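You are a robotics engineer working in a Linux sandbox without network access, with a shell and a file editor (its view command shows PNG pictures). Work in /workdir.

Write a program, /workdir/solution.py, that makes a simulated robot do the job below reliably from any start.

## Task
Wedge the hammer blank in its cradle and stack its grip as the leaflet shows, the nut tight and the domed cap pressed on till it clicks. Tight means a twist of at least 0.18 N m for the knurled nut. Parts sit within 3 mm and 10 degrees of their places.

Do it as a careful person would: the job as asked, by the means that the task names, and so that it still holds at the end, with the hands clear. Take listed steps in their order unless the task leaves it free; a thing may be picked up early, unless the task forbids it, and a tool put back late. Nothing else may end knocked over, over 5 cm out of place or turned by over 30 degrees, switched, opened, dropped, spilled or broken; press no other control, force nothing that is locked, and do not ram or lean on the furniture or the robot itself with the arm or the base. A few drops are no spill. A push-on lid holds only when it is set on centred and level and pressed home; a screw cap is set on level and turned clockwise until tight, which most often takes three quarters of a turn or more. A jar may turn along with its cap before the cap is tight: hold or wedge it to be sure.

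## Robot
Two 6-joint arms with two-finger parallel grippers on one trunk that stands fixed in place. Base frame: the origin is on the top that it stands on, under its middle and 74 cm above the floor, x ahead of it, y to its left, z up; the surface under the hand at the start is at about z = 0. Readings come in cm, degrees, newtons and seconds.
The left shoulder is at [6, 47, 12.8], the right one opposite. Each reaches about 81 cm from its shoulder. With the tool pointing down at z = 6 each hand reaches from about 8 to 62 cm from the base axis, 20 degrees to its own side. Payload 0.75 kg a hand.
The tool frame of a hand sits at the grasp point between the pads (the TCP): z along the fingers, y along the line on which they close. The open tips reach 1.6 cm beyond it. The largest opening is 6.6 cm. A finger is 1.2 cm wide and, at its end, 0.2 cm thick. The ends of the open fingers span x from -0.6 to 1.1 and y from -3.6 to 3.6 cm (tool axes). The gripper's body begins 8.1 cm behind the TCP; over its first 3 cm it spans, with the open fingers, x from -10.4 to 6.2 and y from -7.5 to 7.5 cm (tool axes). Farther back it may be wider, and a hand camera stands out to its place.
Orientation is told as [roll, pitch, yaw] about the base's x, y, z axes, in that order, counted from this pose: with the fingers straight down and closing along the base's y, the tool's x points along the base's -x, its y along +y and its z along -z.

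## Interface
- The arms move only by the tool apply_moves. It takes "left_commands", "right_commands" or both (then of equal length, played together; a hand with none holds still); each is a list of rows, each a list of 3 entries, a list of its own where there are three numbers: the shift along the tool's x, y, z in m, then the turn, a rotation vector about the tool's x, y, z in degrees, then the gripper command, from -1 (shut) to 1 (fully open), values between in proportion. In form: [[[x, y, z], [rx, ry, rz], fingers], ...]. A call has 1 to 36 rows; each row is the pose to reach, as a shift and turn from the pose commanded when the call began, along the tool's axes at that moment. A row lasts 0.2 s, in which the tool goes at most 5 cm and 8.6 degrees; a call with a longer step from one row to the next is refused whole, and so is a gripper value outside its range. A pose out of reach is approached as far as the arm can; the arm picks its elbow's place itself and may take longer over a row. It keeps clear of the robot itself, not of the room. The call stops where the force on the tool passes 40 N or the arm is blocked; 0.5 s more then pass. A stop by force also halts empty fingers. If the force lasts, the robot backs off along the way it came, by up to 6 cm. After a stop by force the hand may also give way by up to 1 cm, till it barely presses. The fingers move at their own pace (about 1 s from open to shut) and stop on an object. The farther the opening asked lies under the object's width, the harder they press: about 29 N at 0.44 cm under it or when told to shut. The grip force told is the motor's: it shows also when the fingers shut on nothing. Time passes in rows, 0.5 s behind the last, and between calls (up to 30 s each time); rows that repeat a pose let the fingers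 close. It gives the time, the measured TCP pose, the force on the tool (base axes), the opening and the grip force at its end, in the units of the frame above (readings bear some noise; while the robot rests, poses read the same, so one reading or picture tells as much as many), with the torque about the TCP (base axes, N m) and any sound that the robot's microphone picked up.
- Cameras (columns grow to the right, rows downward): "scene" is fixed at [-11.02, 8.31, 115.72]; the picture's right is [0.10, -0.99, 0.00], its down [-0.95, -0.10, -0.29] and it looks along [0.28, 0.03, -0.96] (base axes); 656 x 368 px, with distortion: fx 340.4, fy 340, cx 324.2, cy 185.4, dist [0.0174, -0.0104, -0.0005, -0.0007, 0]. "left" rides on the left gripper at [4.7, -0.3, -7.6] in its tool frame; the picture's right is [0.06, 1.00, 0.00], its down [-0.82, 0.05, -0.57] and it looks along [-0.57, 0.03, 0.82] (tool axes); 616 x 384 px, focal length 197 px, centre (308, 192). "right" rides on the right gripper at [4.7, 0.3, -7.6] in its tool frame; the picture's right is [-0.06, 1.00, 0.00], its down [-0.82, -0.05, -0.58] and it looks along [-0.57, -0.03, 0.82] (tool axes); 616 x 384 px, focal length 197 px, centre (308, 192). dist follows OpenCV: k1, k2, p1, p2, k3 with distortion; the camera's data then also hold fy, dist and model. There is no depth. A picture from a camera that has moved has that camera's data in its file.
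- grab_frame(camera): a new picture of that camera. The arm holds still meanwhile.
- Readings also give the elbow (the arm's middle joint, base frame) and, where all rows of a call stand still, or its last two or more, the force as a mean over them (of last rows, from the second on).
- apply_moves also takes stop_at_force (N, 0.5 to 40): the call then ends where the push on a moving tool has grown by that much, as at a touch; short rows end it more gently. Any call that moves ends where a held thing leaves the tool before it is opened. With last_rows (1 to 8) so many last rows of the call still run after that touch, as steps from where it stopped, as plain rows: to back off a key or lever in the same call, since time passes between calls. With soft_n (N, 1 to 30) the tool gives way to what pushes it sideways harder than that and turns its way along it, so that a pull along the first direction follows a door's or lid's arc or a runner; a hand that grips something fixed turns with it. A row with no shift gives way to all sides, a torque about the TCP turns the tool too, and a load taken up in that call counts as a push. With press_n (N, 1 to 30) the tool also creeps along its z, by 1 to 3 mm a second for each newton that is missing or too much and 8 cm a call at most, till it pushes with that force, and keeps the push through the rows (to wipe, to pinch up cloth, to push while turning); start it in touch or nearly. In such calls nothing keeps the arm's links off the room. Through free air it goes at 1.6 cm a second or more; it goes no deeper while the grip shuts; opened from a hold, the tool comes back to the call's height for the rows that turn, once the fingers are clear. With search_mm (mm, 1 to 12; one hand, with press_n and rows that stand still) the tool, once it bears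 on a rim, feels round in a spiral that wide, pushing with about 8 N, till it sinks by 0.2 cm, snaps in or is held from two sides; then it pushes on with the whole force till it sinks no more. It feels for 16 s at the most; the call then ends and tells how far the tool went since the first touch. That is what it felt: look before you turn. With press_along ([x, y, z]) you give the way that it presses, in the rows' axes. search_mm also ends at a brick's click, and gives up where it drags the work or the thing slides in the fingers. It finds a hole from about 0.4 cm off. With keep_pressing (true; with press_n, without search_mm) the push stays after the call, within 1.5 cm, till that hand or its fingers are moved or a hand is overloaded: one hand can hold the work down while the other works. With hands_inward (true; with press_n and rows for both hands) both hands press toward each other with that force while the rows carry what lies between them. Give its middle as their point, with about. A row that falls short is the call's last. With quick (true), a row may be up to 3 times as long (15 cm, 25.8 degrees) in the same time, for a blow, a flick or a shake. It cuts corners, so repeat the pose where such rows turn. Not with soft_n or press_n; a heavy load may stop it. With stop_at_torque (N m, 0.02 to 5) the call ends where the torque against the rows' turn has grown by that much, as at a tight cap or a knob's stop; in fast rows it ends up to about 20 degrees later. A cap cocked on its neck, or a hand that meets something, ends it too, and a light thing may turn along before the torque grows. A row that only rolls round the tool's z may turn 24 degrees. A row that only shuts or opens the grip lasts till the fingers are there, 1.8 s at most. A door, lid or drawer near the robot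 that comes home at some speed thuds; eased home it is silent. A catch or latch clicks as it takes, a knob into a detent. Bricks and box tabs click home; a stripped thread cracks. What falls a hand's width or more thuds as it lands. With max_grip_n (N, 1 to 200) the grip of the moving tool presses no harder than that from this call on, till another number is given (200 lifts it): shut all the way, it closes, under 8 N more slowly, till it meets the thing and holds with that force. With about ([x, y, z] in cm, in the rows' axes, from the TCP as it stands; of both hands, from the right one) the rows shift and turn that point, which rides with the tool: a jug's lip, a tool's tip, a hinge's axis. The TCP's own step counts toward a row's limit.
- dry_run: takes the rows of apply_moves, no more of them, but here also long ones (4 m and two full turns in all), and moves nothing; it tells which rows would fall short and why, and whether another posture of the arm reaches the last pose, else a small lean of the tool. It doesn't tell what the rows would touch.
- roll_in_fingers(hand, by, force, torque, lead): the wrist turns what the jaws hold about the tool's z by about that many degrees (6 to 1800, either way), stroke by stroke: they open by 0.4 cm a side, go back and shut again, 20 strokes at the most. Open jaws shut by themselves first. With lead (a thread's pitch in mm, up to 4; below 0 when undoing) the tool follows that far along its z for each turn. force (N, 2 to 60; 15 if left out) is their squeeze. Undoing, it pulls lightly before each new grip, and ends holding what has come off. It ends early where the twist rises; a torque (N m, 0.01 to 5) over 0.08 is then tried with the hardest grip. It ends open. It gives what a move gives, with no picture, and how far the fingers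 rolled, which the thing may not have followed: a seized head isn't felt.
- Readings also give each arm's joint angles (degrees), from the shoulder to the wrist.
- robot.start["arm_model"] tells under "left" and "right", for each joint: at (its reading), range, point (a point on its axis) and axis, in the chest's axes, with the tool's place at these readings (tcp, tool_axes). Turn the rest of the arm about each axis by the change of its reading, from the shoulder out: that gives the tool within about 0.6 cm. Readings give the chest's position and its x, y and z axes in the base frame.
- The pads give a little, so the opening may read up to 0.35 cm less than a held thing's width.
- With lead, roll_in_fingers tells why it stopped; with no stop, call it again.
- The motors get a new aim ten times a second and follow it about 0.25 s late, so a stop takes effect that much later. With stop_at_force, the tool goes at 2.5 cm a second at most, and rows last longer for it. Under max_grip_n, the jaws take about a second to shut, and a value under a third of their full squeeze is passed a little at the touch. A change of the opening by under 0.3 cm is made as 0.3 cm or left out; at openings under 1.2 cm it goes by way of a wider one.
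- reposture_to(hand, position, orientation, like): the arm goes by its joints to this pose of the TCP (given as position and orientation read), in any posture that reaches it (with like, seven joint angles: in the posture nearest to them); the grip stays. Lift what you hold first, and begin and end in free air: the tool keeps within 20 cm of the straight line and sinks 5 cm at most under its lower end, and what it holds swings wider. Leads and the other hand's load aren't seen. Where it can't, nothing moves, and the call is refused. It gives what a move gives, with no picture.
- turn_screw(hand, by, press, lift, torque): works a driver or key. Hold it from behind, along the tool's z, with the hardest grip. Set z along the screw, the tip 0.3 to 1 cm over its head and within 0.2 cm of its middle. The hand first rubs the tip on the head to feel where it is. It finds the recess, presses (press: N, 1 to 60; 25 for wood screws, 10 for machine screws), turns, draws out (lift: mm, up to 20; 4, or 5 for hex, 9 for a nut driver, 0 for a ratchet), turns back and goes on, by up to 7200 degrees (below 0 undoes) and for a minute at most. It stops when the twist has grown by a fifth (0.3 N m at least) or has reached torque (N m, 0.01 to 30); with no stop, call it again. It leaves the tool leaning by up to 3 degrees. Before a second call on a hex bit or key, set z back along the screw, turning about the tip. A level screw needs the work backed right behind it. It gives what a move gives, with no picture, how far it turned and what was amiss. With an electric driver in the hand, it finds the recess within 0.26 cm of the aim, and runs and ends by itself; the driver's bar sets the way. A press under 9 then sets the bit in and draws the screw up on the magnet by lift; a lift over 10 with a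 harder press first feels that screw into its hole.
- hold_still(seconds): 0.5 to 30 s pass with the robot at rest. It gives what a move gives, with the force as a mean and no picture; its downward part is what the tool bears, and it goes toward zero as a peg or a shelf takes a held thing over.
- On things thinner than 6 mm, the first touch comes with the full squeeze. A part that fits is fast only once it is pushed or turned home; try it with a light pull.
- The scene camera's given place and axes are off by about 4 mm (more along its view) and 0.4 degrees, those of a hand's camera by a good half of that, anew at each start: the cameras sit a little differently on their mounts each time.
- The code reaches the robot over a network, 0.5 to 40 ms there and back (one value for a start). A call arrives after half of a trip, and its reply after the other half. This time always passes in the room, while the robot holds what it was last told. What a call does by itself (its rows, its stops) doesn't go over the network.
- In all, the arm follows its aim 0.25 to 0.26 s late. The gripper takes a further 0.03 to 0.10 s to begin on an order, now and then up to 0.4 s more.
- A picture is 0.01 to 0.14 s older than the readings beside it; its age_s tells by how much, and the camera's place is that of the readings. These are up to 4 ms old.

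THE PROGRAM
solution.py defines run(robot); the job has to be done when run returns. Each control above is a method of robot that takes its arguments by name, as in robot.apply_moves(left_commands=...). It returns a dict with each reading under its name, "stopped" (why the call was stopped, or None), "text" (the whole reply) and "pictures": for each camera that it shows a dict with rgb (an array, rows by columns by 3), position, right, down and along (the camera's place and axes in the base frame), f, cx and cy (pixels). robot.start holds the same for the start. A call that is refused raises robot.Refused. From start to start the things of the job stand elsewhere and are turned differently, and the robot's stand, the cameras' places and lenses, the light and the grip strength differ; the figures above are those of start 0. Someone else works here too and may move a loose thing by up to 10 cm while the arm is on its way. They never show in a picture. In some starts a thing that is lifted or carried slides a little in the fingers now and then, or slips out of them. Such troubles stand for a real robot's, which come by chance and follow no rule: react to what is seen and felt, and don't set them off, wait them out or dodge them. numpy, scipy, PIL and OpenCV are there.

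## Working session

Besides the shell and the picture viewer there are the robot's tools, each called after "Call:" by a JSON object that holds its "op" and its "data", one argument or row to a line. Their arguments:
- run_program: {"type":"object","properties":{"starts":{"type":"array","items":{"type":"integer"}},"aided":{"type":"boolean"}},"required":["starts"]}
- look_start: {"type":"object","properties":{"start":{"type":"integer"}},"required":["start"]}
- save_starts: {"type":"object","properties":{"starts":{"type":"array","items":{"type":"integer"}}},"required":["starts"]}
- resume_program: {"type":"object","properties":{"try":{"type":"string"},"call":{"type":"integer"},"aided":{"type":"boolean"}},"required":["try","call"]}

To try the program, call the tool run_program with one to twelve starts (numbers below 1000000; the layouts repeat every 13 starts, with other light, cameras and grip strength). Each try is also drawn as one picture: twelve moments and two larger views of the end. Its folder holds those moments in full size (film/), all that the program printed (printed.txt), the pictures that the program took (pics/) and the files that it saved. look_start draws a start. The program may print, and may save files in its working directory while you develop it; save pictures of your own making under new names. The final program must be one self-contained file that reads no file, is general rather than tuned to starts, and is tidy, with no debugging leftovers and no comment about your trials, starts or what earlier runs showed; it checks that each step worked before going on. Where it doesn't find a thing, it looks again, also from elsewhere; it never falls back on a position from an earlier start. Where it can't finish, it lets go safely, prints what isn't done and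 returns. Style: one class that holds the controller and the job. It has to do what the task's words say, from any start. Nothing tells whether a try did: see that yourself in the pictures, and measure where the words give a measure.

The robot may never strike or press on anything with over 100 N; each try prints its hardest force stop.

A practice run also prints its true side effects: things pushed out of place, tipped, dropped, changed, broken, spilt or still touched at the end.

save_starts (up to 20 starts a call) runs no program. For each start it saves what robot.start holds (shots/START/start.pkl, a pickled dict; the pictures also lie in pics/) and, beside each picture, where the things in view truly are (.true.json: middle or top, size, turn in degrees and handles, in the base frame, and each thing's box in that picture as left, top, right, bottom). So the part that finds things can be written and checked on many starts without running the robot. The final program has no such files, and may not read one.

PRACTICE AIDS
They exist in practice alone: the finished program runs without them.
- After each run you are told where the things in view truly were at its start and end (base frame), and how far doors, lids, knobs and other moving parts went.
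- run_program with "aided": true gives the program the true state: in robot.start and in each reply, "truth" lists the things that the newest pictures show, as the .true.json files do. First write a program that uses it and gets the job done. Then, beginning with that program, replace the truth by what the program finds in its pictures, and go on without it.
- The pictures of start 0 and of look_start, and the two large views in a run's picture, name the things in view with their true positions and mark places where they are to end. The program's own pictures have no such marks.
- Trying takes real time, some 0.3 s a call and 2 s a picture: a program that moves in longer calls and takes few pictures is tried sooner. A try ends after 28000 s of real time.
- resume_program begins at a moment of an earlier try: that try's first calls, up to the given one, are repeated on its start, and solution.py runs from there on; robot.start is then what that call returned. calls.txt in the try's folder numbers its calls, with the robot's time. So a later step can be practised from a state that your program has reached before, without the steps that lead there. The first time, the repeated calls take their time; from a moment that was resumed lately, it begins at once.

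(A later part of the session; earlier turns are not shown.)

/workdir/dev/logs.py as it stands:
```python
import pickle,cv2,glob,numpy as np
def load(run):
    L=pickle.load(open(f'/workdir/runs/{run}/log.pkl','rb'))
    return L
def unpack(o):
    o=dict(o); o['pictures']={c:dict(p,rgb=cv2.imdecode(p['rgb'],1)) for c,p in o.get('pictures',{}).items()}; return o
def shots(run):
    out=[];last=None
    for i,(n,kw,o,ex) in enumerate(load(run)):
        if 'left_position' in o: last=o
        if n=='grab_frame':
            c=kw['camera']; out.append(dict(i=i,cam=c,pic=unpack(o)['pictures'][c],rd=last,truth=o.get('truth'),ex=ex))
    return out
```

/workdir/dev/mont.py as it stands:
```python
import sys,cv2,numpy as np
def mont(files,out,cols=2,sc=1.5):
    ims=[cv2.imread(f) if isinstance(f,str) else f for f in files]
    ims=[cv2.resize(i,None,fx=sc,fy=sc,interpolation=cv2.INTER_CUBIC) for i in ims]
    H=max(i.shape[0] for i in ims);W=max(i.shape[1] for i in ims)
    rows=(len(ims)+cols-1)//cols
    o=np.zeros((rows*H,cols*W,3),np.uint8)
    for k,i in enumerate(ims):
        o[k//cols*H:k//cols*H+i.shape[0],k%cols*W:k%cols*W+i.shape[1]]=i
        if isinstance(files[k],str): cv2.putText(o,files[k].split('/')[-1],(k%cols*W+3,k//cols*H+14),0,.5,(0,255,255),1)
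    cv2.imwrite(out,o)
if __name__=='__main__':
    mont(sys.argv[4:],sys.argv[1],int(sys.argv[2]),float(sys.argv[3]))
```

Call:
{"op": "run_program", "data": {
  "starts": [150,152,153,154,155,156,157,158,159,160],
  "aided": true
}}

```text
start 150: the program ran to its end; ended at 896 s after 500 calls; force stops 0; side effects: none; picture: runs/061_start150/film.png
truly, at the start (base frame, cm): forged hammer blank middle [29.4, 23.2, 9.4], turned -107.0 degrees; oak wedge middle [22.3, -25.1, 2.3], turned -69.0 degrees; brass guard middle [1.7, -31.6, 0.4], turned -79.0 degrees; horn spacer middle [4.4, 10.4, 0.5], turned -49.0 degrees; fiber spacer middle [27.1, -20.6, 0.4], turned -114.0 degrees; leather washer middle [22.4, 29.2, 0.6], turned -99.0 degrees; leather washer middle [9.8, -21.5, 0.6], turned -90.0 degrees; bone ring middle [8.1, 25.6, 0.6], turned -103.0 degrees; leather washer middle [20.2, -34.4, 0.6], turned -88.0 degrees; leather washer middle [16.6, 16.7, 0.6], turned -89.0 degrees; fiber spacer middle [6.8, 31.2, 0.4], turned -36.0 degrees; horn spacer middle [11.6, -26.3, 0.5], turned -91.0 degrees; steel pommel middle [19.0, 22.9, 0.5], turned -101.0 degrees; knurled nut middle [16.6, -21.6, 0.6], turned -116.0 degrees; domed cap middle [27.1, -27.2, 0.8], turned -91.0 degrees; mug middle [49.0, -49.5, 4.8], turned -99.0 degrees
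truly, at the end (base frame, cm): forged hammer blank middle [18.0, -2.0, 10.2], turned -91.0 degrees; oak wedge middle [20.1, -2.0, 3.1], turned -90.0 degrees; brass guard middle [18.0, -2.0, 6.7], turned 89.0 degrees; horn spacer middle [18.0, -1.9, 7.6], turned -91.0 degrees; fiber spacer middle [18.0, -1.9, 8.5], turned -91.0 degrees; leather washer middle [18.0, -1.9, 12.8], turned -91.0 degrees; leather washer middle [18.0, -1.9, 10.5], turned -90.0 degrees; bone ring middle [18.0, -1.9, 11.7], turned 89.0 degrees; leather washer middle [18.0, -2.0, 13.9], turned 89.0 degrees; leather washer middle [18.0, -1.9, 9.4], turned -91.0 degrees; fiber spacer middle [18.0, -2.0, 14.9], turned 88.0 degrees; steel pommel middle [18.0, -2.0, 16.8], turned -91.0 degrees; knurled nut middle [18.0, -2.0, 17.8], turned 177.0 degrees; domed cap middle [18.0, -2.0, 19.5], turned -63.0 degrees; grip chart middle [47.0, -27.8, 13.3], turned -69.0 degrees; mug middle [49.0, -49.5, 4.8], turned -99.0 degrees
The hammer is done.
calls 500 real 1642 cpu 85

start 152: the program ran to its end; ended at 964 s after 534 calls; force stops 0; side effects: none; picture: runs/061_start152/film.png
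truly, at the start (base frame, cm): forged hammer blank middle [32.4, 31.1, 9.4], turned -71.0 degrees; oak wedge middle [32.6, -6.5, 2.3], turned -105.0 degrees; brass guard middle [13.1, -33.0, 0.4], turned -135.0 degrees; horn spacer middle [1.3, 18.5, 0.5], turned -102.0 degrees; fiber spacer middle [28.2, -13.4, 0.4], turned -82.0 degrees; leather washer middle [23.0, 40.6, 0.6], turned -121.0 degrees; leather washer middle [16.9, -4.8, 0.6], turned -72.0 degrees; bone ring middle [5.3, 33.2, 0.6], turned -53.0 degrees; leather washer middle [3.3, -22.3, 0.6], turned -111.0 degrees; leather washer middle [13.5, 21.5, 0.6], turned -129.0 degrees; fiber spacer middle [18.0, 46.9, 0.4], turned -96.0 degrees; horn spacer middle [0.1, -9.1, 0.5], turned -51.0 degrees; steel pommel middle [24.2, 24.8, 0.5], turned -70.0 degrees; knurled nut middle [10.7, -4.7, 0.6], turned -104.0 degrees; domed cap middle [20.9, -13.9, 0.8], turned -111.0 degrees; mug middle [49.0, -39.5, 4.8], turned -99.0 degrees
truly, at the end (base frame, cm): forged hammer blank middle [18.0, 8.0, 10.2], turned -90.0 degrees; oak wedge middle [20.1, 8.1, 3.1], turned 90.0 degrees; brass guard middle [18.0, 8.0, 6.7], turned 90.0 degrees; horn spacer middle [18.0, 8.0, 7.6], turned -91.0 degrees; leather washer middle [18.0, 8.0, 12.8], turned -90.0 degrees; leather washer middle [18.0, 8.0, 9.4], turned -89.0 degrees; bone ring middle [18.0, 8.0, 11.7], turned -90.0 degrees; leather washer middle [18.0, 8.0, 13.9], turned 90.0 degrees; steel pommel middle [18.0, 8.1, 16.7], turned -91.0 degrees; knurled nut middle [18.0, 8.0, 17.8], turned -179.0 degrees; domed cap middle [18.0, 8.0, 19.5], turned -61.0 degrees; mug middle [49.0, -39.5, 4.8], turned -99.0 degrees; leaflet middle [51.6, 19.7, 13.3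], turned -91.0 degrees; grip chart middle [50.9, -14.5, 13.3], turned -87.0 degrees; masking tape middle [49.0, 55.5, 1.3], turned -81.0 degrees
The hammer is done.
calls 534 real 1742 cpu 100

start 153: the program ran to its end; ended at 1053 s after 534 calls; force stops 0; side effects: none; picture: runs/061_start153/film.png
truly, at the start (base frame, cm): forged hammer blank middle [24.4, 27.1, 9.4], turned -100.0 degrees; oak wedge middle [21.5, -14.3, 2.3], turned -120.0 degrees; brass guard middle [-0.9, -35.3, 0.4], turned -134.0 degrees; horn spacer middle [12.1, 10.1, 0.5], turned -104.0 degrees; fiber spacer middle [25.8, -21.8, 0.4], turned -63.0 degrees; leather washer middle [15.6, 30.6, 0.6], turned -119.0 degrees; leather washer middle [1.7, -15.6, 0.6], turned -71.0 degrees; bone ring middle [-2.4, 13.8, 0.6], turned -104.0 degrees; leather washer middle [21.4, -37.6, 0.6], turned -94.0 degrees; leather washer middle [19.0, 11.1, 0.6], turned -97.0 degrees; fiber spacer middle [8.7, 20.3, 0.4], turned -51.0 degrees; horn spacer middle [8.5, -26.9, 0.5], turned -88.0 degrees; steel pommel middle [17.3, 23.6, 0.5], turned -82.0 degrees; knurled nut middle [19.8, -23.9, 0.6], turned -86.0 degrees; domed cap middle [25.8, -27.0, 0.8], turned -61.0 degrees; mug middle [49.0, -49.5, 4.8], turned -99.0 degrees
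truly, at the end (base frame, cm): forged hammer blank middle [18.0, -2.0, 10.2], turned -90.0 degrees; oak wedge middle [20.2, -1.9, 3.1], turned 90.0 degrees; brass guard middle [18.0, -2.1, 6.7], turned 89.0 degrees; horn spacer middle [18.0, -2.1, 7.6], turned -89.0 degrees; fiber spacer middle [18.0, -2.1, 8.5], turned 91.0 degrees; leather washer middle [18.0, -2.0, 12.8], turned 89.0 degrees; leather washer middle [18.0, -2.1, 10.5], turned -91.0 degrees; bone ring middle [18.0, -2.0, 11.7], turned -90.0 degrees; leather washer middle [18.0, -2.0, 13.9], turned 89.0 degrees; leather washer middle [18.0, -2.1, 9.4], turned -91.0 degrees; fiber spacer middle [18.1, -2.0, 14.9], turned -91.0 degrees; steel pommel middle [18.1, -2.0, 16.8], turned -91.0 degrees; knurled nut middle [18.0, -2.0, 17.8], turned -151.0 degrees; domed cap middle [18.0, -2.0, 19.5], turned -14.0 degrees; grip chart middle [39.6, -21.7, 13.3], turned -93.0 degrees; leaflet middle [39.1, 14.0, 13.3], turned -89.0 degrees
Setback: the guard is not where it was.
The hammer is done.
calls 534 real 1919 cpu 148

start 154: the program ran to its end; ended at 1121 s after 614 calls; force stops 0; side effects: none; picture: runs/061_start154/film.png
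truly, at the start (base frame, cm): forged hammer blank middle [33.3, 28.1, 9.4], turned -118.0 degrees; oak wedge middle [28.8, -3.5, 2.3], turned -109.0 degrees; brass guard middle [1.8, -21.7, 0.4], turned -137.0 degrees; horn spacer middle [6.1, 9.1, 0.5], turned -110.0 degrees; fiber spacer middle [27.0, -13.9, 0.4], turned -91.0 degrees; leather washer middle [25.9, 24.7, 0.6], turned -70.0 degrees; leather washer middle [13.1, -14.9, 0.6], turned -95.0 degrees; bone ring middle [-3.1, 21.5, 0.6], turned -69.0 degrees; leather washer middle [24.1, -22.6, 0.6], turned -69.0 degrees; leather washer middle [22.7, 13.6, 0.6], turned -133.0 degrees; fiber spacer middle [3.2, 34.7, 0.4], turned -91.0 degrees; horn spacer middle [8.0, -23.6, 0.5], turned -69.0 degrees; steel pommel middle [22.0, 32.4, 0.5], turned -92.0 degrees; knurled nut middle [20.1, -12.6, 0.6], turned -92.0 degrees; domed cap middle [25.5, -28.9, 0.8], turned -59.0 degrees; mug middle [49.0, -44.5, 4.8], turned -99.0 degrees
truly, at the end (base frame, cm): forged hammer blank middle [18.0, 3.0, 10.2], turned -91.0 degrees; oak wedge middle [20.1, 3.0, 3.1], turned -90.0 degrees; brass guard middle [18.0, 3.0, 6.7], turned -91.0 degrees; horn spacer middle [18.0, 3.0, 7.6], turned -91.0 degrees; fiber spacer middle [18.0, 3.0, 8.5], turned -91.0 degrees; leather washer middle [18.0, 3.0, 12.8], turned -92.0 degrees; leather washer middle [18.0, 3.0, 9.4], turned -92.0 degrees; bone ring middle [18.0, 3.0, 11.7], turned -92.0 degrees; leather washer middle [18.0, 3.0, 13.9], turned -92.0 degrees; leather washer middle [18.0, 3.0, 10.5], turned -92.0 degrees; fiber spacer middle [18.0, 3.0, 14.9], turned 89.0 degrees; steel pommel middle [18.0, 3.0, 16.8], turned 87.0 degrees; knurled nut middle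 [18.0, 3.0, 17.8], turned -176.0 degrees; domed cap middle [18.0, 3.0, 19.5], turned -47.0 degrees; mug middle [49.0, -44.5, 4.8], turned -99.0 degrees; leaflet middle [49.7, 18.9, 13.3], turned -85.0 degrees
Setback: the leather is not where it was.
The hammer is done.
calls 614 real 2171 cpu 136

start 155: the program ran to its end; ended at 1596 s after 722 calls; force stops 0; side effects: none; picture: runs/061_start155/film.png
truly, at the start (base frame, cm): forged hammer blank middle [33.3, 21.7, 9.4], turned -76.0 degrees; oak wedge middle [31.3, -11.1, 2.3], turned -57.0 degrees; brass guard middle [-0.1, -27.8, 0.4], turned -155.0 degrees; horn spacer middle [9.0, 7.8, 0.5], turned -47.0 degrees; fiber spacer middle [15.8, -18.8, 0.4], turned -95.0 degrees; leather washer middle [8.4, 25.0, 0.6], turned -111.0 degrees; leather washer middle [8.7, -18.2, 0.6], turned -88.0 degrees; bone ring middle [-0.2, 25.5, 0.6], turned -69.0 degrees; leather washer middle [8.0, -28.9, 0.6], turned -120.0 degrees; leather washer middle [2.4, 11.6, 0.6], turned -84.0 degrees; fiber spacer middle [19.9, 28.7, 0.4], turned -92.0 degrees; horn spacer middle [9.7, -34.6, 0.5], turned -103.0 degrees; steel pommel middle [14.9, 26.7, 0.5], turned -80.0 degrees; knurled nut middle [21.9, -13.5, 0.6], turned -108.0 degrees; domed cap middle [22.0, -25.5, 0.8], turned -120.0 degrees; mug middle [49.0, -49.5, 4.8], turned -99.0 degrees
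truly, at the end (base frame, cm): forged hammer blank middle [18.0, -2.0, 10.2], turned -91.0 degrees; oak wedge middle [20.2, -1.9, 3.1], turned 90.0 degrees; brass guard middle [18.0, -2.0, 6.7], turned -92.0 degrees; horn spacer middle [18.0, -2.0, 7.6], turned -92.0 degrees; fiber spacer middle [18.0, -2.0, 8.5], turned -92.0 degrees; leather washer middle [18.0, -2.0, 12.8], turned 89.0 degrees; leather washer middle [18.0, -2.0, 9.4], turned -91.0 degrees; bone ring middle [18.0, -2.0, 11.7], turned 89.0 degrees; leather washer middle [18.0, -2.0, 13.9], turned 88.0 degrees; leather washer middle [18.0, -2.0, 10.5], turned -91.0 degrees; fiber spacer middle [18.0, -2.0, 14.9], turned 88.0 degrees; steel pommel middle [18.0, -2.0, 16.8], turned -93.0 degrees; knurled nut middle [18.0, -2.0, 17.8], turned -170.0 degrees; domed cap middle [18.0, -2.0, 19.5], turned -104.0 degrees; grip chart middle [41.4, -28.9, 13.3], turned -102.0 degrees; mug middle [49.0, -49.5, 4.8], turned -99.0 degrees
Setback: no grasp brings the guard to its place.
Setback: the leather is not where it was.
The hammer is done.
calls 722 real 2881 cpu 480

start 156: the program ran to its end; ended at 872 s after 480 calls; force stops 0; side effects: none; picture: runs/061_start156/film.png
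truly, at the start (base frame, cm): forged hammer blank middle [32.8, 23.6, 9.4], turned -85.0 degrees; oak wedge middle [27.5, 0.5, 2.3], turned -88.0 degrees; brass guard middle [1.3, -15.9, 0.4], turned -136.0 degrees; horn spacer middle [1.9, 18.5, 0.5], turned -65.0 degrees; fiber spacer middle [21.9, -11.4, 0.4], turned -127.0 degrees; leather washer middle [22.6, 41.6, 0.6], turned -90.0 degrees; leather washer middle [10.6, -0.8, 0.6], turned -78.0 degrees; bone ring middle [-0.7, 26.7, 0.6], turned -66.0 degrees; leather washer middle [16.4, -25.2, 0.6], turned -62.0 degrees; leather washer middle [11.1, 22.4, 0.6], turned -142.0 degrees; fiber spacer middle [19.0, 36.3, 0.4], turned -75.0 degrees; horn spacer middle [0.9, -10.0, 0.5], turned -97.0 degrees; steel pommel middle [25.0, 26.4, 0.5], turned -134.0 degrees; knurled nut middle [22.7, -2.9, 0.6], turned -61.0 degrees; domed cap middle [22.6, -20.9, 0.8], turned -70.0 degrees; mug middle [49.0, -39.5, 4.8], turned -99.0 degrees
truly, at the end (base frame, cm): forged hammer blank middle [18.0, 8.0, 10.2], turned -89.0 degrees; oak wedge middle [20.2, 7.9, 3.1], turned -90.0 degrees; brass guard middle [18.0, 8.0, 6.7], turned -91.0 degrees; leather washer middle [18.0, 8.0, 13.9], turned 90.0 degrees; leather washer middle [18.0, 8.0, 9.4], turned -90.0 degrees; bone ring middle [18.0, 8.0, 11.7], turned 90.0 degrees; leather washer middle [18.0, 8.0, 12.8], turned 90.0 degrees; steel pommel middle [18.0, 8.0, 16.7], turned -90.0 degrees; knurled nut middle [18.0, 8.0, 17.8], turned -158.0 degrees; domed cap middle [18.0, 8.0, 19.5], turned -5.0 degrees; grip chart middle [40.1, -17.6, 13.3], turned -105.0 degrees; leaflet middle [47.3, 19.3, 13.3], turned -92.0 degrees; mug middle [49.0, -39.5, 4.8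], turned -99.0 degrees; masking tape middle [49.0, 55.5, 1.3], turned -81.0 degrees
The hammer is done.
calls 480 real 1576 cpu 81

start 157: the program ran to its end; ended at 1212 s after 647 calls; force stops 0; side effects: none; picture: runs/061_start157/film.png
truly, at the start (base frame, cm): forged hammer blank middle [34.4, 19.9, 9.4], turned -107.0 degrees; oak wedge middle [19.0, -22.1, 2.3], turned -70.0 degrees; brass guard middle [2.0, -26.2, 0.4], turned -84.0 degrees; horn spacer middle [12.4, 10.2, 0.5], turned -86.0 degrees; fiber spacer middle [27.5, -25.6, 0.4], turned -128.0 degrees; leather washer middle [28.9, 24.5, 0.6], turned -84.0 degrees; leather washer middle [7.4, -21.9, 0.6], turned -70.0 degrees; bone ring middle [1.0, 26.6, 0.6], turned -62.0 degrees; leather washer middle [24.5, -35.7, 0.6], turned -76.0 degrees; leather washer middle [4.8, 10.4, 0.6], turned -107.0 degrees; fiber spacer middle [16.4, 32.6, 0.4], turned -93.0 degrees; horn spacer middle [7.0, -27.9, 0.5], turned -77.0 degrees; steel pommel middle [22.5, 28.7, 0.5], turned -65.0 degrees; knurled nut middle [13.2, -21.8, 0.6], turned -116.0 degrees; domed cap middle [29.3, -21.0, 0.8], turned -110.0 degrees; mug middle [49.0, -49.5, 4.8], turned -99.0 degrees
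truly, at the end (base frame, cm): forged hammer blank middle [18.0, -2.0, 10.2], turned -90.0 degrees; oak wedge middle [20.2, -2.0, 3.1], turned 90.0 degrees; brass guard middle [18.0, -2.0, 6.7], turned 87.0 degrees; horn spacer middle [18.0, -2.0, 7.6], turned -90.0 degrees; fiber spacer middle [18.0, -2.0, 8.5], turned -90.0 degrees; leather washer middle [18.0, -2.0, 12.8], turned -91.0 degrees; leather washer middle [18.0, -2.0, 10.5], turned -92.0 degrees; bone ring middle [18.0, -2.0, 11.7], turned -91.0 degrees; leather washer middle [18.0, -2.0, 13.9], turned 89.0 degrees; leather washer middle [18.0, -2.0, 9.4], turned -92.0 degrees; fiber spacer middle [18.0, -2.0, 14.9], turned 89.0 degrees; steel pommel middle [18.0, -2.0, 16.7], turned -91.0 degrees; knurled nut middle [18.0, -2.0, 17.8], turned 154.0 degrees; domed cap middle [18.0, -2.0, 19.5], turned -69.0 degrees; grip chart middle [43.3, -29.2, 13.3], turned -81.0 degrees; mug middle [49.0, -49.5, 4.8], turned -99.0 degrees
Setback: the wedge does not go onto the cradle.
The hammer is done.
calls 647 real 2140 cpu 159

start 158: the program ran to its end; ended at 1015 s after 554 calls; force stops 0; side effects: none; picture: runs/061_start158/film.png
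truly, at the start (base frame, cm): forged hammer blank middle [25.9, 16.5, 9.4], turned -80.0 degrees; oak wedge middle [33.9, -8.0, 2.3], turned -89.0 degrees; brass guard middle [8.8, -33.3, 0.4], turned -145.0 degrees; horn spacer middle [0.2, 10.4, 0.5], turned -102.0 degrees; fiber spacer middle [20.0, -19.2, 0.4], turned -107.0 degrees; leather washer middle [26.2, 30.7, 0.6], turned -67.0 degrees; leather washer middle [2.6, -17.8, 0.6], turned -37.0 degrees; bone ring middle [10.1, 30.4, 0.6], turned -87.0 degrees; leather washer middle [8.8, -20.0, 0.6], turned -69.0 degrees; leather washer middle [17.4, 19.6, 0.6], turned -81.0 degrees; fiber spacer middle [20.1, 28.8, 0.4], turned -70.0 degrees; horn spacer middle [21.3, -25.5, 0.5], turned -44.0 degrees; steel pommel middle [2.0, 28.8, 0.5], turned -100.0 degrees; knurled nut middle [11.6, -9.1, 0.6], turned -59.0 degrees; mug middle [49.0, -44.5, 4.8], turned -99.0 degrees; grip chart middle [40.6, -23.3, 13.3], turned -100.0 degrees
truly, at the end (base frame, cm): forged hammer blank middle [18.0, 3.0, 10.2], turned -90.0 degrees; oak wedge middle [20.2, 3.1, 3.1], turned 90.0 degrees; brass guard middle [18.0, 3.0, 6.7], turned -90.0 degrees; horn spacer middle [18.0, 3.0, 7.6], turned -91.0 degrees; fiber spacer middle [18.0, 3.0, 8.5], turned -91.0 degrees; leather washer middle [18.0, 3.0, 13.9], turned -91.0 degrees; leather washer middle [18.0, 3.0, 12.8], turned -91.0 degrees; bone ring middle [18.0, 3.0, 11.7], turned 89.0 degrees; leather washer middle [18.0, 3.0, 9.4], turned -91.0 degrees; steel pommel middle [18.0, 3.0, 16.7], turned 86.0 degrees; knurled nut middle [18.0, 3.0, 17.8], turned 132.0 degrees; domed cap middle [18.0, 3.0, 19.5], turned -80.0 degrees; grip chart middle [40.6,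 -23.3, 13.3], turned -100.0 degrees; leaflet middle [45.2, 18.5, 13.3], turned -88.0 degrees; mug middle [49.0, -44.5, 4.8], turned -99.0 degrees
Setback: the leather is not where it was.
The hammer is done.
calls 554 real 1870 cpu 140

start 159: the program ran to its end; ended at 1125 s after 596 calls; force stops 0; side effects: none; picture: runs/061_start159/film.png
truly, at the start (base frame, cm): forged hammer blank middle [23.1, 23.9, 9.4], turned -91.0 degrees; oak wedge middle [33.9, -8.3, 2.3], turned -127.0 degrees; brass guard middle [-3.1, -29.1, 0.4], turned -116.0 degrees; horn spacer middle [3.3, 11.4, 0.5], turned -57.0 degrees; fiber spacer middle [7.0, -22.2, 0.4], turned -58.0 degrees; leather washer middle [6.6, 21.1, 0.6], turned -86.0 degrees; leather washer middle [9.4, -9.1, 0.6], turned -44.0 degrees; bone ring middle [-1.2, 23.8, 0.6], turned -72.0 degrees; leather washer middle [7.8, -34.2, 0.6], turned -71.0 degrees; leather washer middle [12.3, 17.0, 0.6], turned -95.0 degrees; fiber spacer middle [5.7, 34.4, 0.4], turned -52.0 degrees; horn spacer middle [1.4, -17.0, 0.5], turned -116.0 degrees; steel pommel middle [28.9, 15.6, 0.5], turned -87.0 degrees; knurled nut middle [17.9, -22.4, 0.6], turned -108.0 degrees; domed cap middle [21.5, -28.6, 0.8], turned -107.0 degrees; mug middle [49.0, -49.5, 4.8], turned -99.0 degrees
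truly, at the end (base frame, cm): forged hammer blank middle [18.0, -2.0, 10.2], turned -90.0 degrees; oak wedge middle [20.1, -2.0, 3.1], turned 90.0 degrees; brass guard middle [18.1, -2.0, 6.7], turned -89.0 degrees; horn spacer middle [18.1, -2.0, 7.6], turned -90.0 degrees; fiber spacer middle [18.1, -2.0, 8.5], turned -90.0 degrees; leather washer middle [18.0, -2.0, 12.8], turned -90.0 degrees; leather washer middle [18.0, -2.0, 9.4], turned -90.0 degrees; bone ring middle [18.0, -2.0, 11.7], turned 90.0 degrees; leather washer middle [18.1, -2.0, 13.9], turned 90.0 degrees; leather washer middle [18.0, -2.0, 10.5], turned -90.0 degrees; fiber spacer middle [18.0, -2.0, 14.9], turned 89.0 degrees; steel pommel middle [18.0, -2.0, 16.8], turned -91.0 degrees; knurled nut middle [18.0, -2.0, 17.8], turned 72.0 degrees; domed cap middle [18.0, -2.0, 19.5], turned -73.0 degrees; grip chart middle [41.0, -25.7, 13.3], turned -65.0 degrees; mug middle [49.0, -49.5, 4.8], turned -99.0 degrees
Setback: the right arm was stopped in row 26 (right hand): the held thing left the tool; the commanded pose is now the measured one.
The hammer is done.
calls 596 real 1974 cpu 152

start 160: the program ran to its end; ended at 1055 s after 567 calls; force stops 0; side effects: none; picture: runs/061_start160/film.png
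truly, at the start (base frame, cm): forged hammer blank middle [27.2, 24.1, 9.4], turned -89.0 degrees; oak wedge middle [28.5, -13.6, 2.3], turned -110.0 degrees; brass guard middle [7.3, -32.8, 0.4], turned -115.0 degrees; horn spacer middle [11.7, 9.7, 0.5], turned -113.0 degrees; fiber spacer middle [20.7, -22.4, 0.4], turned -110.0 degrees; leather washer middle [26.8, 40.1, 0.6], turned -124.0 degrees; leather washer middle [5.9, -19.9, 0.6], turned -70.0 degrees; bone ring middle [7.1, 29.0, 0.6], turned -79.0 degrees; leather washer middle [13.8, -33.1, 0.6], turned -60.0 degrees; leather washer middle [5.2, 8.9, 0.6], turned -134.0 degrees; fiber spacer middle [11.8, 29.6, 0.4], turned -92.0 degrees; horn spacer middle [17.8, -15.5, 0.5], turned -94.0 degrees; steel pommel middle [17.6, 28.2, 0.5], turned -94.0 degrees; knurled nut middle [3.1, -14.6, 0.6], turned -92.0 degrees; domed cap middle [19.9, -27.2, 0.8], turned -65.0 degrees; mug middle [49.0, -44.5, 4.8], turned -99.0 degrees
truly, at the end (base frame, cm): forged hammer blank middle [18.0, 3.0, 10.2], turned -89.0 degrees; oak wedge middle [20.2, 3.1, 3.1], turned 90.0 degrees; brass guard middle [18.0, 2.9, 6.7], turned 91.0 degrees; horn spacer middle [18.0, 3.0, 7.6], turned -93.0 degrees; fiber spacer middle [18.0, 2.9, 8.5], turned -90.0 degrees; leather washer middle [18.0, 2.9, 13.9], turned -90.0 degrees; leather washer middle [18.0, 2.9, 10.5], turned -90.0 degrees; bone ring middle [18.0, 3.0, 11.7], turned 90.0 degrees; leather washer middle [18.0, 2.9, 12.8], turned 91.0 degrees; leather washer middle [18.0, 2.9, 9.4], turned -90.0 degrees; fiber spacer middle [18.0, 2.9, 14.9], turned 90.0 degrees; steel pommel middle [18.0, 2.9, 16.8], turned 90.0 degrees; knurled nut middle [18.0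, 3.0, 17.8], turned 156.0 degrees; domed cap middle [18.0, 3.0, 19.5], turned -97.0 degrees; leaflet middle [45.1, 19.3, 13.3], turned -90.0 degrees; mug middle [49.0, -44.5, 4.8], turned -99.0 degrees
Setback: the leather is not where it was.
The hammer is done.
calls 567 real 1919 cpu 135
```

```bash
cd /workdir && grep -h " proud " runs/061*/notes.txt | cut -c1-110; grep -h "cradle top" runs/061*/notes.txt | cut -c1-80; python tmp/t101.py 061 2>&1 | tail -12; echo; awk '$1>=45 && $1<=185' runs/061_start157/notes.txt | grep -e ready -e " down" -e rubbed -e deep -e SETB -e trip -e width -e SLID -e "confirm" -e "blank in" | cut -c1-120; echo;  grep -e SETB -e " trip guard" -e FOUND -e "CHECKPOINT 0[23]" runs/061_start155/notes.txt | cut -c1-200
```

```text
72 166s proud [ 0.18 -0.06  0.05 -0.18 -1.27 -0.14] [([20.2, -1.9, 3.1], -90.0, [3.6, 1.6, 4.6])]
77 178s proud [ 0.08  0.09  0.02  1.1  -0.11  0.18] [([20.1, 8.1, 3.2], 90.0, [3.6, 1.6, 4.6])]
107 242s proud [ 0.2  -0.05  0.06 -0.44 -1.76  0.28] [([20.2, -1.9, 3.1], 90.0, [3.6, 1.6, 4.6])]
76 162s proud [ 0.16  0.07  0.03  0.31 -2.34  0.54] [([20.1, 2.9, 3.1], -91.0, [3.6, 1.6, 4.6])]
81 181s proud [ 0.01  0.14  0.28  0.66 -0.71  0.68] [([20.3, -2.0, 3.5], 90.0, [3.6, 1.6, 4.6])]
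74 163s proud [ 0.06  0.02  0.02  0.3  -1.18 -0.03] [([20.2, 7.9, 3.1], -90.0, [3.6, 1.6, 4.6])]
180 416s proud [-0.04 -0.08  0.01 -0.53  0.48  0.2 ] [([20.1, -2.0, 3.1], 90.0, [3.6, 1.6, 4.6])]
80 184s proud [-0.04  0.01  0.18 -0.16  0.51 -0.24] [([20.2, 3.1, 3.3], 90.0, [3.6, 1.6, 4.6])]
76 182s proud [ 0.07 -0.07  0.1  -0.3   0.78 -0.02] [([20.1, -2.1, 3.1], 90.0, [3.6, 1.6, 4.6])]
77 176s proud [ 0.    0.12  0.02  0.83 -0.61 -0.05] [([20.2, 3.0, 3.1], 90.0, [3.6, 1.6, 4.6])]
143 321s cradle top guard -0.45 [19.13 -2.21  4.66] -0.05
201 388s cradle top leather 0.19 [19.11  3.16  4.41] 0.01
145 541s cradle top guard 0.31 [14.02 -6.72  4.41] -0.06
278 808s cradle top leather 0.30 [19.55 -1.69  5.36] -0.05
158 345s cradle top wedge 0.26 [20.78 -8.86  3.61] 0.09
208 399s cradle top leather -0.35 [21.68  7.65  2.76] 1.00
126 275s cradle top guard 0.14 [18.82 -9.04  4.62] 0.26
222 438s cradle top leather 0.62 [22.15  4.35  4.59] 0.04
061_start150 grip 25.0 S0.10 hand+36 nut+28 z17.9 bl+2 m-0.29 d0.05 | -0.23 hand+25 nut+9 z17.9 bl-2 m0.20 d0.03 | -0.22 hand+23 nut+9 z17.9 bl+0 m0.20 d0.03 | S0.22 hand+14 nut+11 z17.8 bl+0 m-0.24 d0.03 | S0.22 hand+20 nut+4 z17.8 bl+0 m-0.15 d0.04
061_start152 grip 32.9 S0.10 hand-229 nut-128 z17.9 bl+2 m-0.26 d0.06 | -0.23 hand-23 nut+23 z17.9 bl-2 m0.32 d0.06 | -0.22 hand-23 nut+4 z17.9 bl+0 m0.21 d0.05 | -0.22 hand-23 nut+22 z17.8 bl+0 m0.32 d0.08 | S0.22 hand-17 nut+1 z17.8 bl+1 m-0.21 d0.04 | S0.22 hand-19 nut-0 z17.8 bl+0 m-0.18 d0.06
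061_start153 grip 32.6 S0.10 hand+294 nut-67 z17.9 bl+1 m-0.23 d0.13 | -0.23 hand+23 nut+22 z17.9 bl-1 m0.21 d0.07 | S0.22 hand+18 nut+18 z17.8 bl+1 m-0.20 d0.01 | S0.22 hand+13 nut+2 z17.8 bl+0 m-0.20 d0.05
061_start154 grip 21.0 S0.10 hand+49 nut+40 z17.9 bl+2 m-0.25 d0.02 | -0.23 hand+25 nut+23 z17.9 bl-2 m0.24 d0.11 | -0.22 hand+23 nut+1 z17.9 bl+0 m0.19 d0.06 | -0.22 hand+23 nut+1 z17.9 bl+0 m0.19 d0.06 | -0.22 hand+23 nut+1 z17.9 bl+0 m0.17 d0.06 | -0.22 hand+23 nut+1 z17.9 bl+0 m0.17 d0.06 | -0.22 hand+23 nut-0 z17.9 bl+0 m0.18 d0.04 | -0.22 hand+23 nut+1 z17.9 bl+0 m0.18 d0.18 | -0.22 hand+23 nut+1 z17.9 bl+0 m0.20 d0.06 | -0.21 hand+23 nut+3 z17.9 bl+0 m0.11 d0.01 | -0.21 hand+23 nut+2 z17.8 bl+0 m0.21 d0.16 | -0.21 hand+23 nut+1 z17.8 bl+0 m0.14 d0.17 | S0.21 hand+11 nut+5 z17.8 bl+0 m-0.13 d0.08 | S0.21 hand+12 nut+1 z17.8 bl+0 m-0.13 d0.10
061_start155 grip 21.2 S0.10 hand+51 nut+42 z17.9 bl+2 m-0.27 d0.04 | -0.23 hand+24 nut+2 z17.9 bl-2 m0.18 d0.20 | -0.22 hand+23 nut+1 z17.9 bl+0 m0.18 d0.17 | -0.22 hand+23 nut+10 z17.9 bl+0 m0.28 d0.02 | -0.22 hand+23 nut+1 z17.9 bl+0 m0.22 d0.11 | -0.22 hand+23 nut+1 z17.9 bl+0 m0.21 d0.08 | -0.22 hand+22 nut+1 z17.9 bl+0 m0.16 d0.08 | -0.22 hand+22 nut+3 z17.9 bl+0 m0.24 d0.08 | -0.22 hand+23 nut+1 z17.9 bl+0 m0.26 d0.03 | -0.21 hand+23 nut+1 z17.9 bl+0 m0.24 d0.01 | -0.21 hand+22 nut-0 z17.9 bl+0 m0.23 d0.04 | -0.21 hand+23 nut+1 z17.9 bl+0 m0.19 d0.02 | -0.21 hand+23 nut-1 z17.9 bl+1 m0.11 d0.21 | -0.21 hand+23 nut+2 z17.9 bl-1 m0.23 d0.11 | -0.21 hand+23 nut-0 z17.9 bl+1 m0.20 d0.17 | -0.21 hand+23 nut+1 z17.9 bl-1 m0.22 d0.11 | -0.21 hand+23 nut+1 z17.9 bl+0 m0.17 d0.11 | -0.20 hand+22 nut-0 z17.9 bl+0 m0.24 d0.09 | -0.20 hand+23 nut+1 z17.9 bl+0 m0.19 d0.19 | -0.20 hand+22 nut+1 z17.9 bl+0 m0.19 d0.12 | -0.20 hand+22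 nut+4 z17.8 bl+0 m0.20 d0.18 | S0.20 hand+3 nut+1 z17.8 bl+0 m-0.19 d0.03 | S0.20 hand+5 nut-0 z17.8 bl+0 m-0.14 d0.03
061_start156 grip 32.1 S0.10 hand-255 nut-103 z17.9 bl+2 m-0.30 d0.04 | -0.23 hand-23 nut+23 z17.8 bl-2 m0.23 d0.02 | S0.22 hand-19 nut+5 z17.8 bl+1 m-0.23 d0.07 | S0.22 hand-4 nut+4 z17.8 bl+1 m-0.29 d0.05
061_start157 grip 33.0 S0.10 hand+35 nut+25 z17.9 bl+2 m-0.23 d0.02 | -0.23 hand+24 nut+10 z17.9 bl-2 m0.17 d0.06 | -0.22 hand+22 nut+22 z17.9 bl+0 m0.31 d0.04 | S0.22 hand+22 nut+6 z17.8 bl+0 m-0.06 d0.13 | -0.22 hand+23 nut+3 z17.8 bl+0 m0.20 d0.08 | -0.22 hand+23 nut+15 z17.8 bl+0 m0.08 d0.19 | S0.22 hand+13 nut-1 z17.8 bl+1 m-0.19 d0.07
061_start158 grip 32.8 S0.10 hand-309 nut-52 z17.9 bl+0 m-0.07 d0.04 | -0.23 hand-23 nut+23 z17.8 bl+0 m0.18 d0.02 | -0.22 hand-23 nut+23 z17.8 bl+0 m0.28 d0.04 | -0.22 hand-23 nut+12 z17.8 bl+1 m0.21 d0.10 | S0.22 hand-5 nut+5 z17.8 bl+0 m-0.17 d0.01 | S0.22 hand-6 nut-0 z17.8 bl+0 m-0.16 d0.09
061_start159 grip 32.9 S0.10 hand+44 nut+33 z17.9 bl+2 m-0.22 d0.06 | -0.23 hand+25 nut+25 z17.9 bl-2 m0.24 d0.03 | -0.22 hand+23 nut+5 z17.9 bl+0 m0.23 d0.05 | S0.22 hand+9 nut+10 z17.8 bl+0 m-0.17 d0.02 | S0.22 hand+7 nut+2 z17.8 bl+1 m-0.14 d0.04
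061_start160 grip 33.0 S0.10 hand+44 nut+37 z17.9 bl+2 m-0.25 d0.15 | -0.23 hand+24 nut+24 z17.9 bl-2 m0.24 d0.04 | S0.22 hand+14 nut+15 z17.8 bl+0 m-0.18 d0.06 | S0.22 hand+7 nut+2 z17.8 bl+2 m-0.34 d0.09

52 123s blank in [-0.26 -0.09  1.42  0.15 -1.78  0.08]
56 128s confirm blank True [-0.03  0.    0.  ] [([18.0, -2.0, 10.2], -90.0, [8.5, 2.6, 18.8])]
60 136s trip wedge right berth 1.75
68 153s width wedge 3.46 3.60
75 173s ready [ 0.06 -0.01  0.31]
76 175s down [ 0.11 -0.17  0.07]
77 180s rubbed [ 0.04 -0.19  0.03]
80 182s ready [ 0.08 -0.05  0.1 ]
81 184s down [ 0.1  -0.06  0.02]
82 190s rubbed [-0.04  0.1  -0.12]
86 194s ready [-0.08  0.01  0.25]
87 195s down [ 0.01 -0.05 -0.11]
88 201s rubbed [ 0.02 -0.11 -0.23]
89 202s deep [ 0.07 -0.05 -0.17]
94 207s ready [0.   0.16 0.24]
95 209s down [ 0.    0.13 -0.  ]
96 214s rubbed [0.04 0.06 0.03]
100 218s ready [0.05 0.02 0.48]
101 220s down [-0.02  0.03 -0.02]
102 225s rubbed [ 0.13  0.04 -0.03]
106 229s ready [-0.09  0.04  0.42]
107 231s down [ 0.12 -0.19  0.17]
108 237s rubbed [-0.01 -0.3  -0.23]
109 238s deep [-0.01 -0.28 -0.24]
112 241s ready [0.07 0.05 0.3 ]
113 243s down [0.06 0.03 0.02]
114 248s rubbed [0.12 0.08 0.02]
117 251s ready [-0.02 -0.01  0.2 ]
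118 253s down [ 0.01 -0.02 -0.  ]
119 258s rubbed [ 0.22 -0.02 -0.01]
119 258s SETBACK the wedge does not go onto the cradle
160 376s trip wedge right berth 0.76
166 389s width wedge 3.46 3.60
175 410s ready [-0.08  0.05  0.28]
176 412s down [ 0.08 -0.09 -0.66]
177 413s deep [-0.01  0.01 -0.67]
183 419s confirm wedge True [ 0.01 -0.01  0.03] [([20.2, -2.0, 3.1], 90.0, [3.6, 1.6, 4.6])]
185 422s trip guard right berth 2.27

29 59s FOUND cradle(17.7,-2.1) leaflet(38.5,8.9) chart(31.3,-26.9) blank(33.0,21.5) wedge(31.0,-11.3) guard(-0.3,-27.9) horn(8.8,7.7) horn(9.5,-34.8) fiber(15.5,-18.9) fiber(19.6,28.6) leather(2.1,11.
84 184s CHECKPOINT 02guard
114 468s SETBACK no grasp brings the guard to its place
145 541s FOUND cradle(17.7,-2.2) leaflet(38.5,8.9) chart(31.3,-26.9) blank*(17.8,-2.1) wedge*(19.7,-2.2) guard(-0.4,-28.0) horn(8.7,7.6) horn(9.4,-34.8) fiber(15.5,-18.9) fiber(19.7,28.5) leather(2.1,
145 541s CHECKPOINT 02guard
149 572s trip guard right berth 1.55
171 620s CHECKPOINT 03horn
249 745s SETBACK the leather is not where it was
278 808s FOUND cradle(17.7,-2.2) leaflet(38.5,8.9) chart(31.3,-26.9) blank*(17.7,-2.1) wedge*(19.7,-2.2) leather(7.7,-29.1) leather(8.1,24.7) leather(-4.0,14.2) bone(-0.4,25.3) fiber(19.6,28.5) horn(9
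```

```bash
cd /workdir && cat tmp/t101.py; for b in 042 047 049 051 056; do python tmp/t101.py $b 2>/dev/null | awk '{n=split($0,a,"|"); s=gsub(/S0\.[12][0-9]/,"&"); printf "%s:%s/%d/%d ", substr($1,10), $3, n, s}'; echo; done; python - <<'E'
import sys;sys.path.insert(0,'/workdir/dev')
from viz import *
L=load('061_start155')
for n,kw,o,ex in L[::-1]:
    t=[t for t in o.get('truth') or [] if 'nut' in t['name']]
    if t: print(t); break
E
```

```text
import sys,glob;sys.path.insert(0,'/workdir/dev')
from viz import *
for run in sorted(sum([glob.glob('runs/%s_start*'%p) for p in sys.argv[1:]],[])):
    try: L=load(run[5:])
    except Exception as e: continue
    out=[]
    def nut(i,d):
        k=i
        while 0<=k<len(L):
            if L[k][0]=='grab_frame':
                t=[t for t in L[k][2].get('truth') or [] if 'nut' in t['name']]; b=[t for t in L[k][2].get('truth') or [] if 'blank' in t['name']]
                if t: return t[0]['yaw'],t[0]['centre'][2],(b[0]['yaw'] if b else 0)
            k+=d
        return 0,0,0
    for i,(n,kw,o,ex) in enumerate(L):
        if n=='apply_moves' and kw.get('stop_at_torque') and (kw['stop_at_torque']>.15 or o.get('stopped')):
            h='left' if 'left_commands' in kw else 'right'; p=next(L[k][2] for k in range(i-1,0,-1) if L[k][0]=='apply_moves')
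            q=lambda o:o[h+'_joint angles'][-1]
            a,b=nut(i,-1),nut(i,1); w=lambda x:(x+180)%360-180
            out.append('%s%.2f hand%+.0f nut%+.0f z%.1f bl%+.0f m%.2f d%.2f'%('S' if 'asked' in str(o['stopped']) else 'L' if o['stopped'] else '-',kw['stop_at_torque'],q(o)-q(p),-w(b[0]-a[0]),b[1],w(b[2]-a[2]),o[h+'_moment'][2],np.linalg.norm(np.subtract(o[h+'_position'],p[h+'_position'])[:2]))); g=p[h+'_grip_force']
    if out: print(run[5:],'grip',g,' | '.join(out))
78:32.6/4/3 79:26.4/4/3 80:22.9/4/3 81:19.6/7/3 82:33.1/4/3 83:32.8/4/3 84:33.0/4/3 85:33.4/3/3 86:33.2/4/3 87:23.3/8/3 
111:33.3/4/3 112:33.1/3/3 113:14.7/4/2 114:33.1/4/3 115:32.6/7/3 116:32.5/3/3 117:22.7/6/3 118:33.7/3/3 119:29.9/4/3 120:25.9/3/3 
121:32.6/4/3 122:32.7/4/3 123:22.2/10/3 125:32.9/5/3 126:32.3/3/3 127:33.0/4/3 128:27.0/10/4 129:27.0/10/3 130:20.7/17/2 
131:29.5/4/3 132:33.3/4/3 133:24.1/13/3 135:23.6/5/3 136:19.6/14/3 137:27.1/6/3 139:33.4/5/3 140:32.5/5/3 
141:31.3/6/3 142:33.2/4/3 143:23.0/27/4 144:33.2/4/3 145:31.0/4/3 146:27.1/5/3 148:22.6/5/3 149:33.2/4/3 151:22.9/6/3 
[{'name': 'knurled nut', 'centre': [18.0, -2.0, 17.8], 'size': [2.7, 2.7, 1.2], 'yaw': -170.0, 'tilt': 0, 'foot_top_z': [17.2, 18.4]}]
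```

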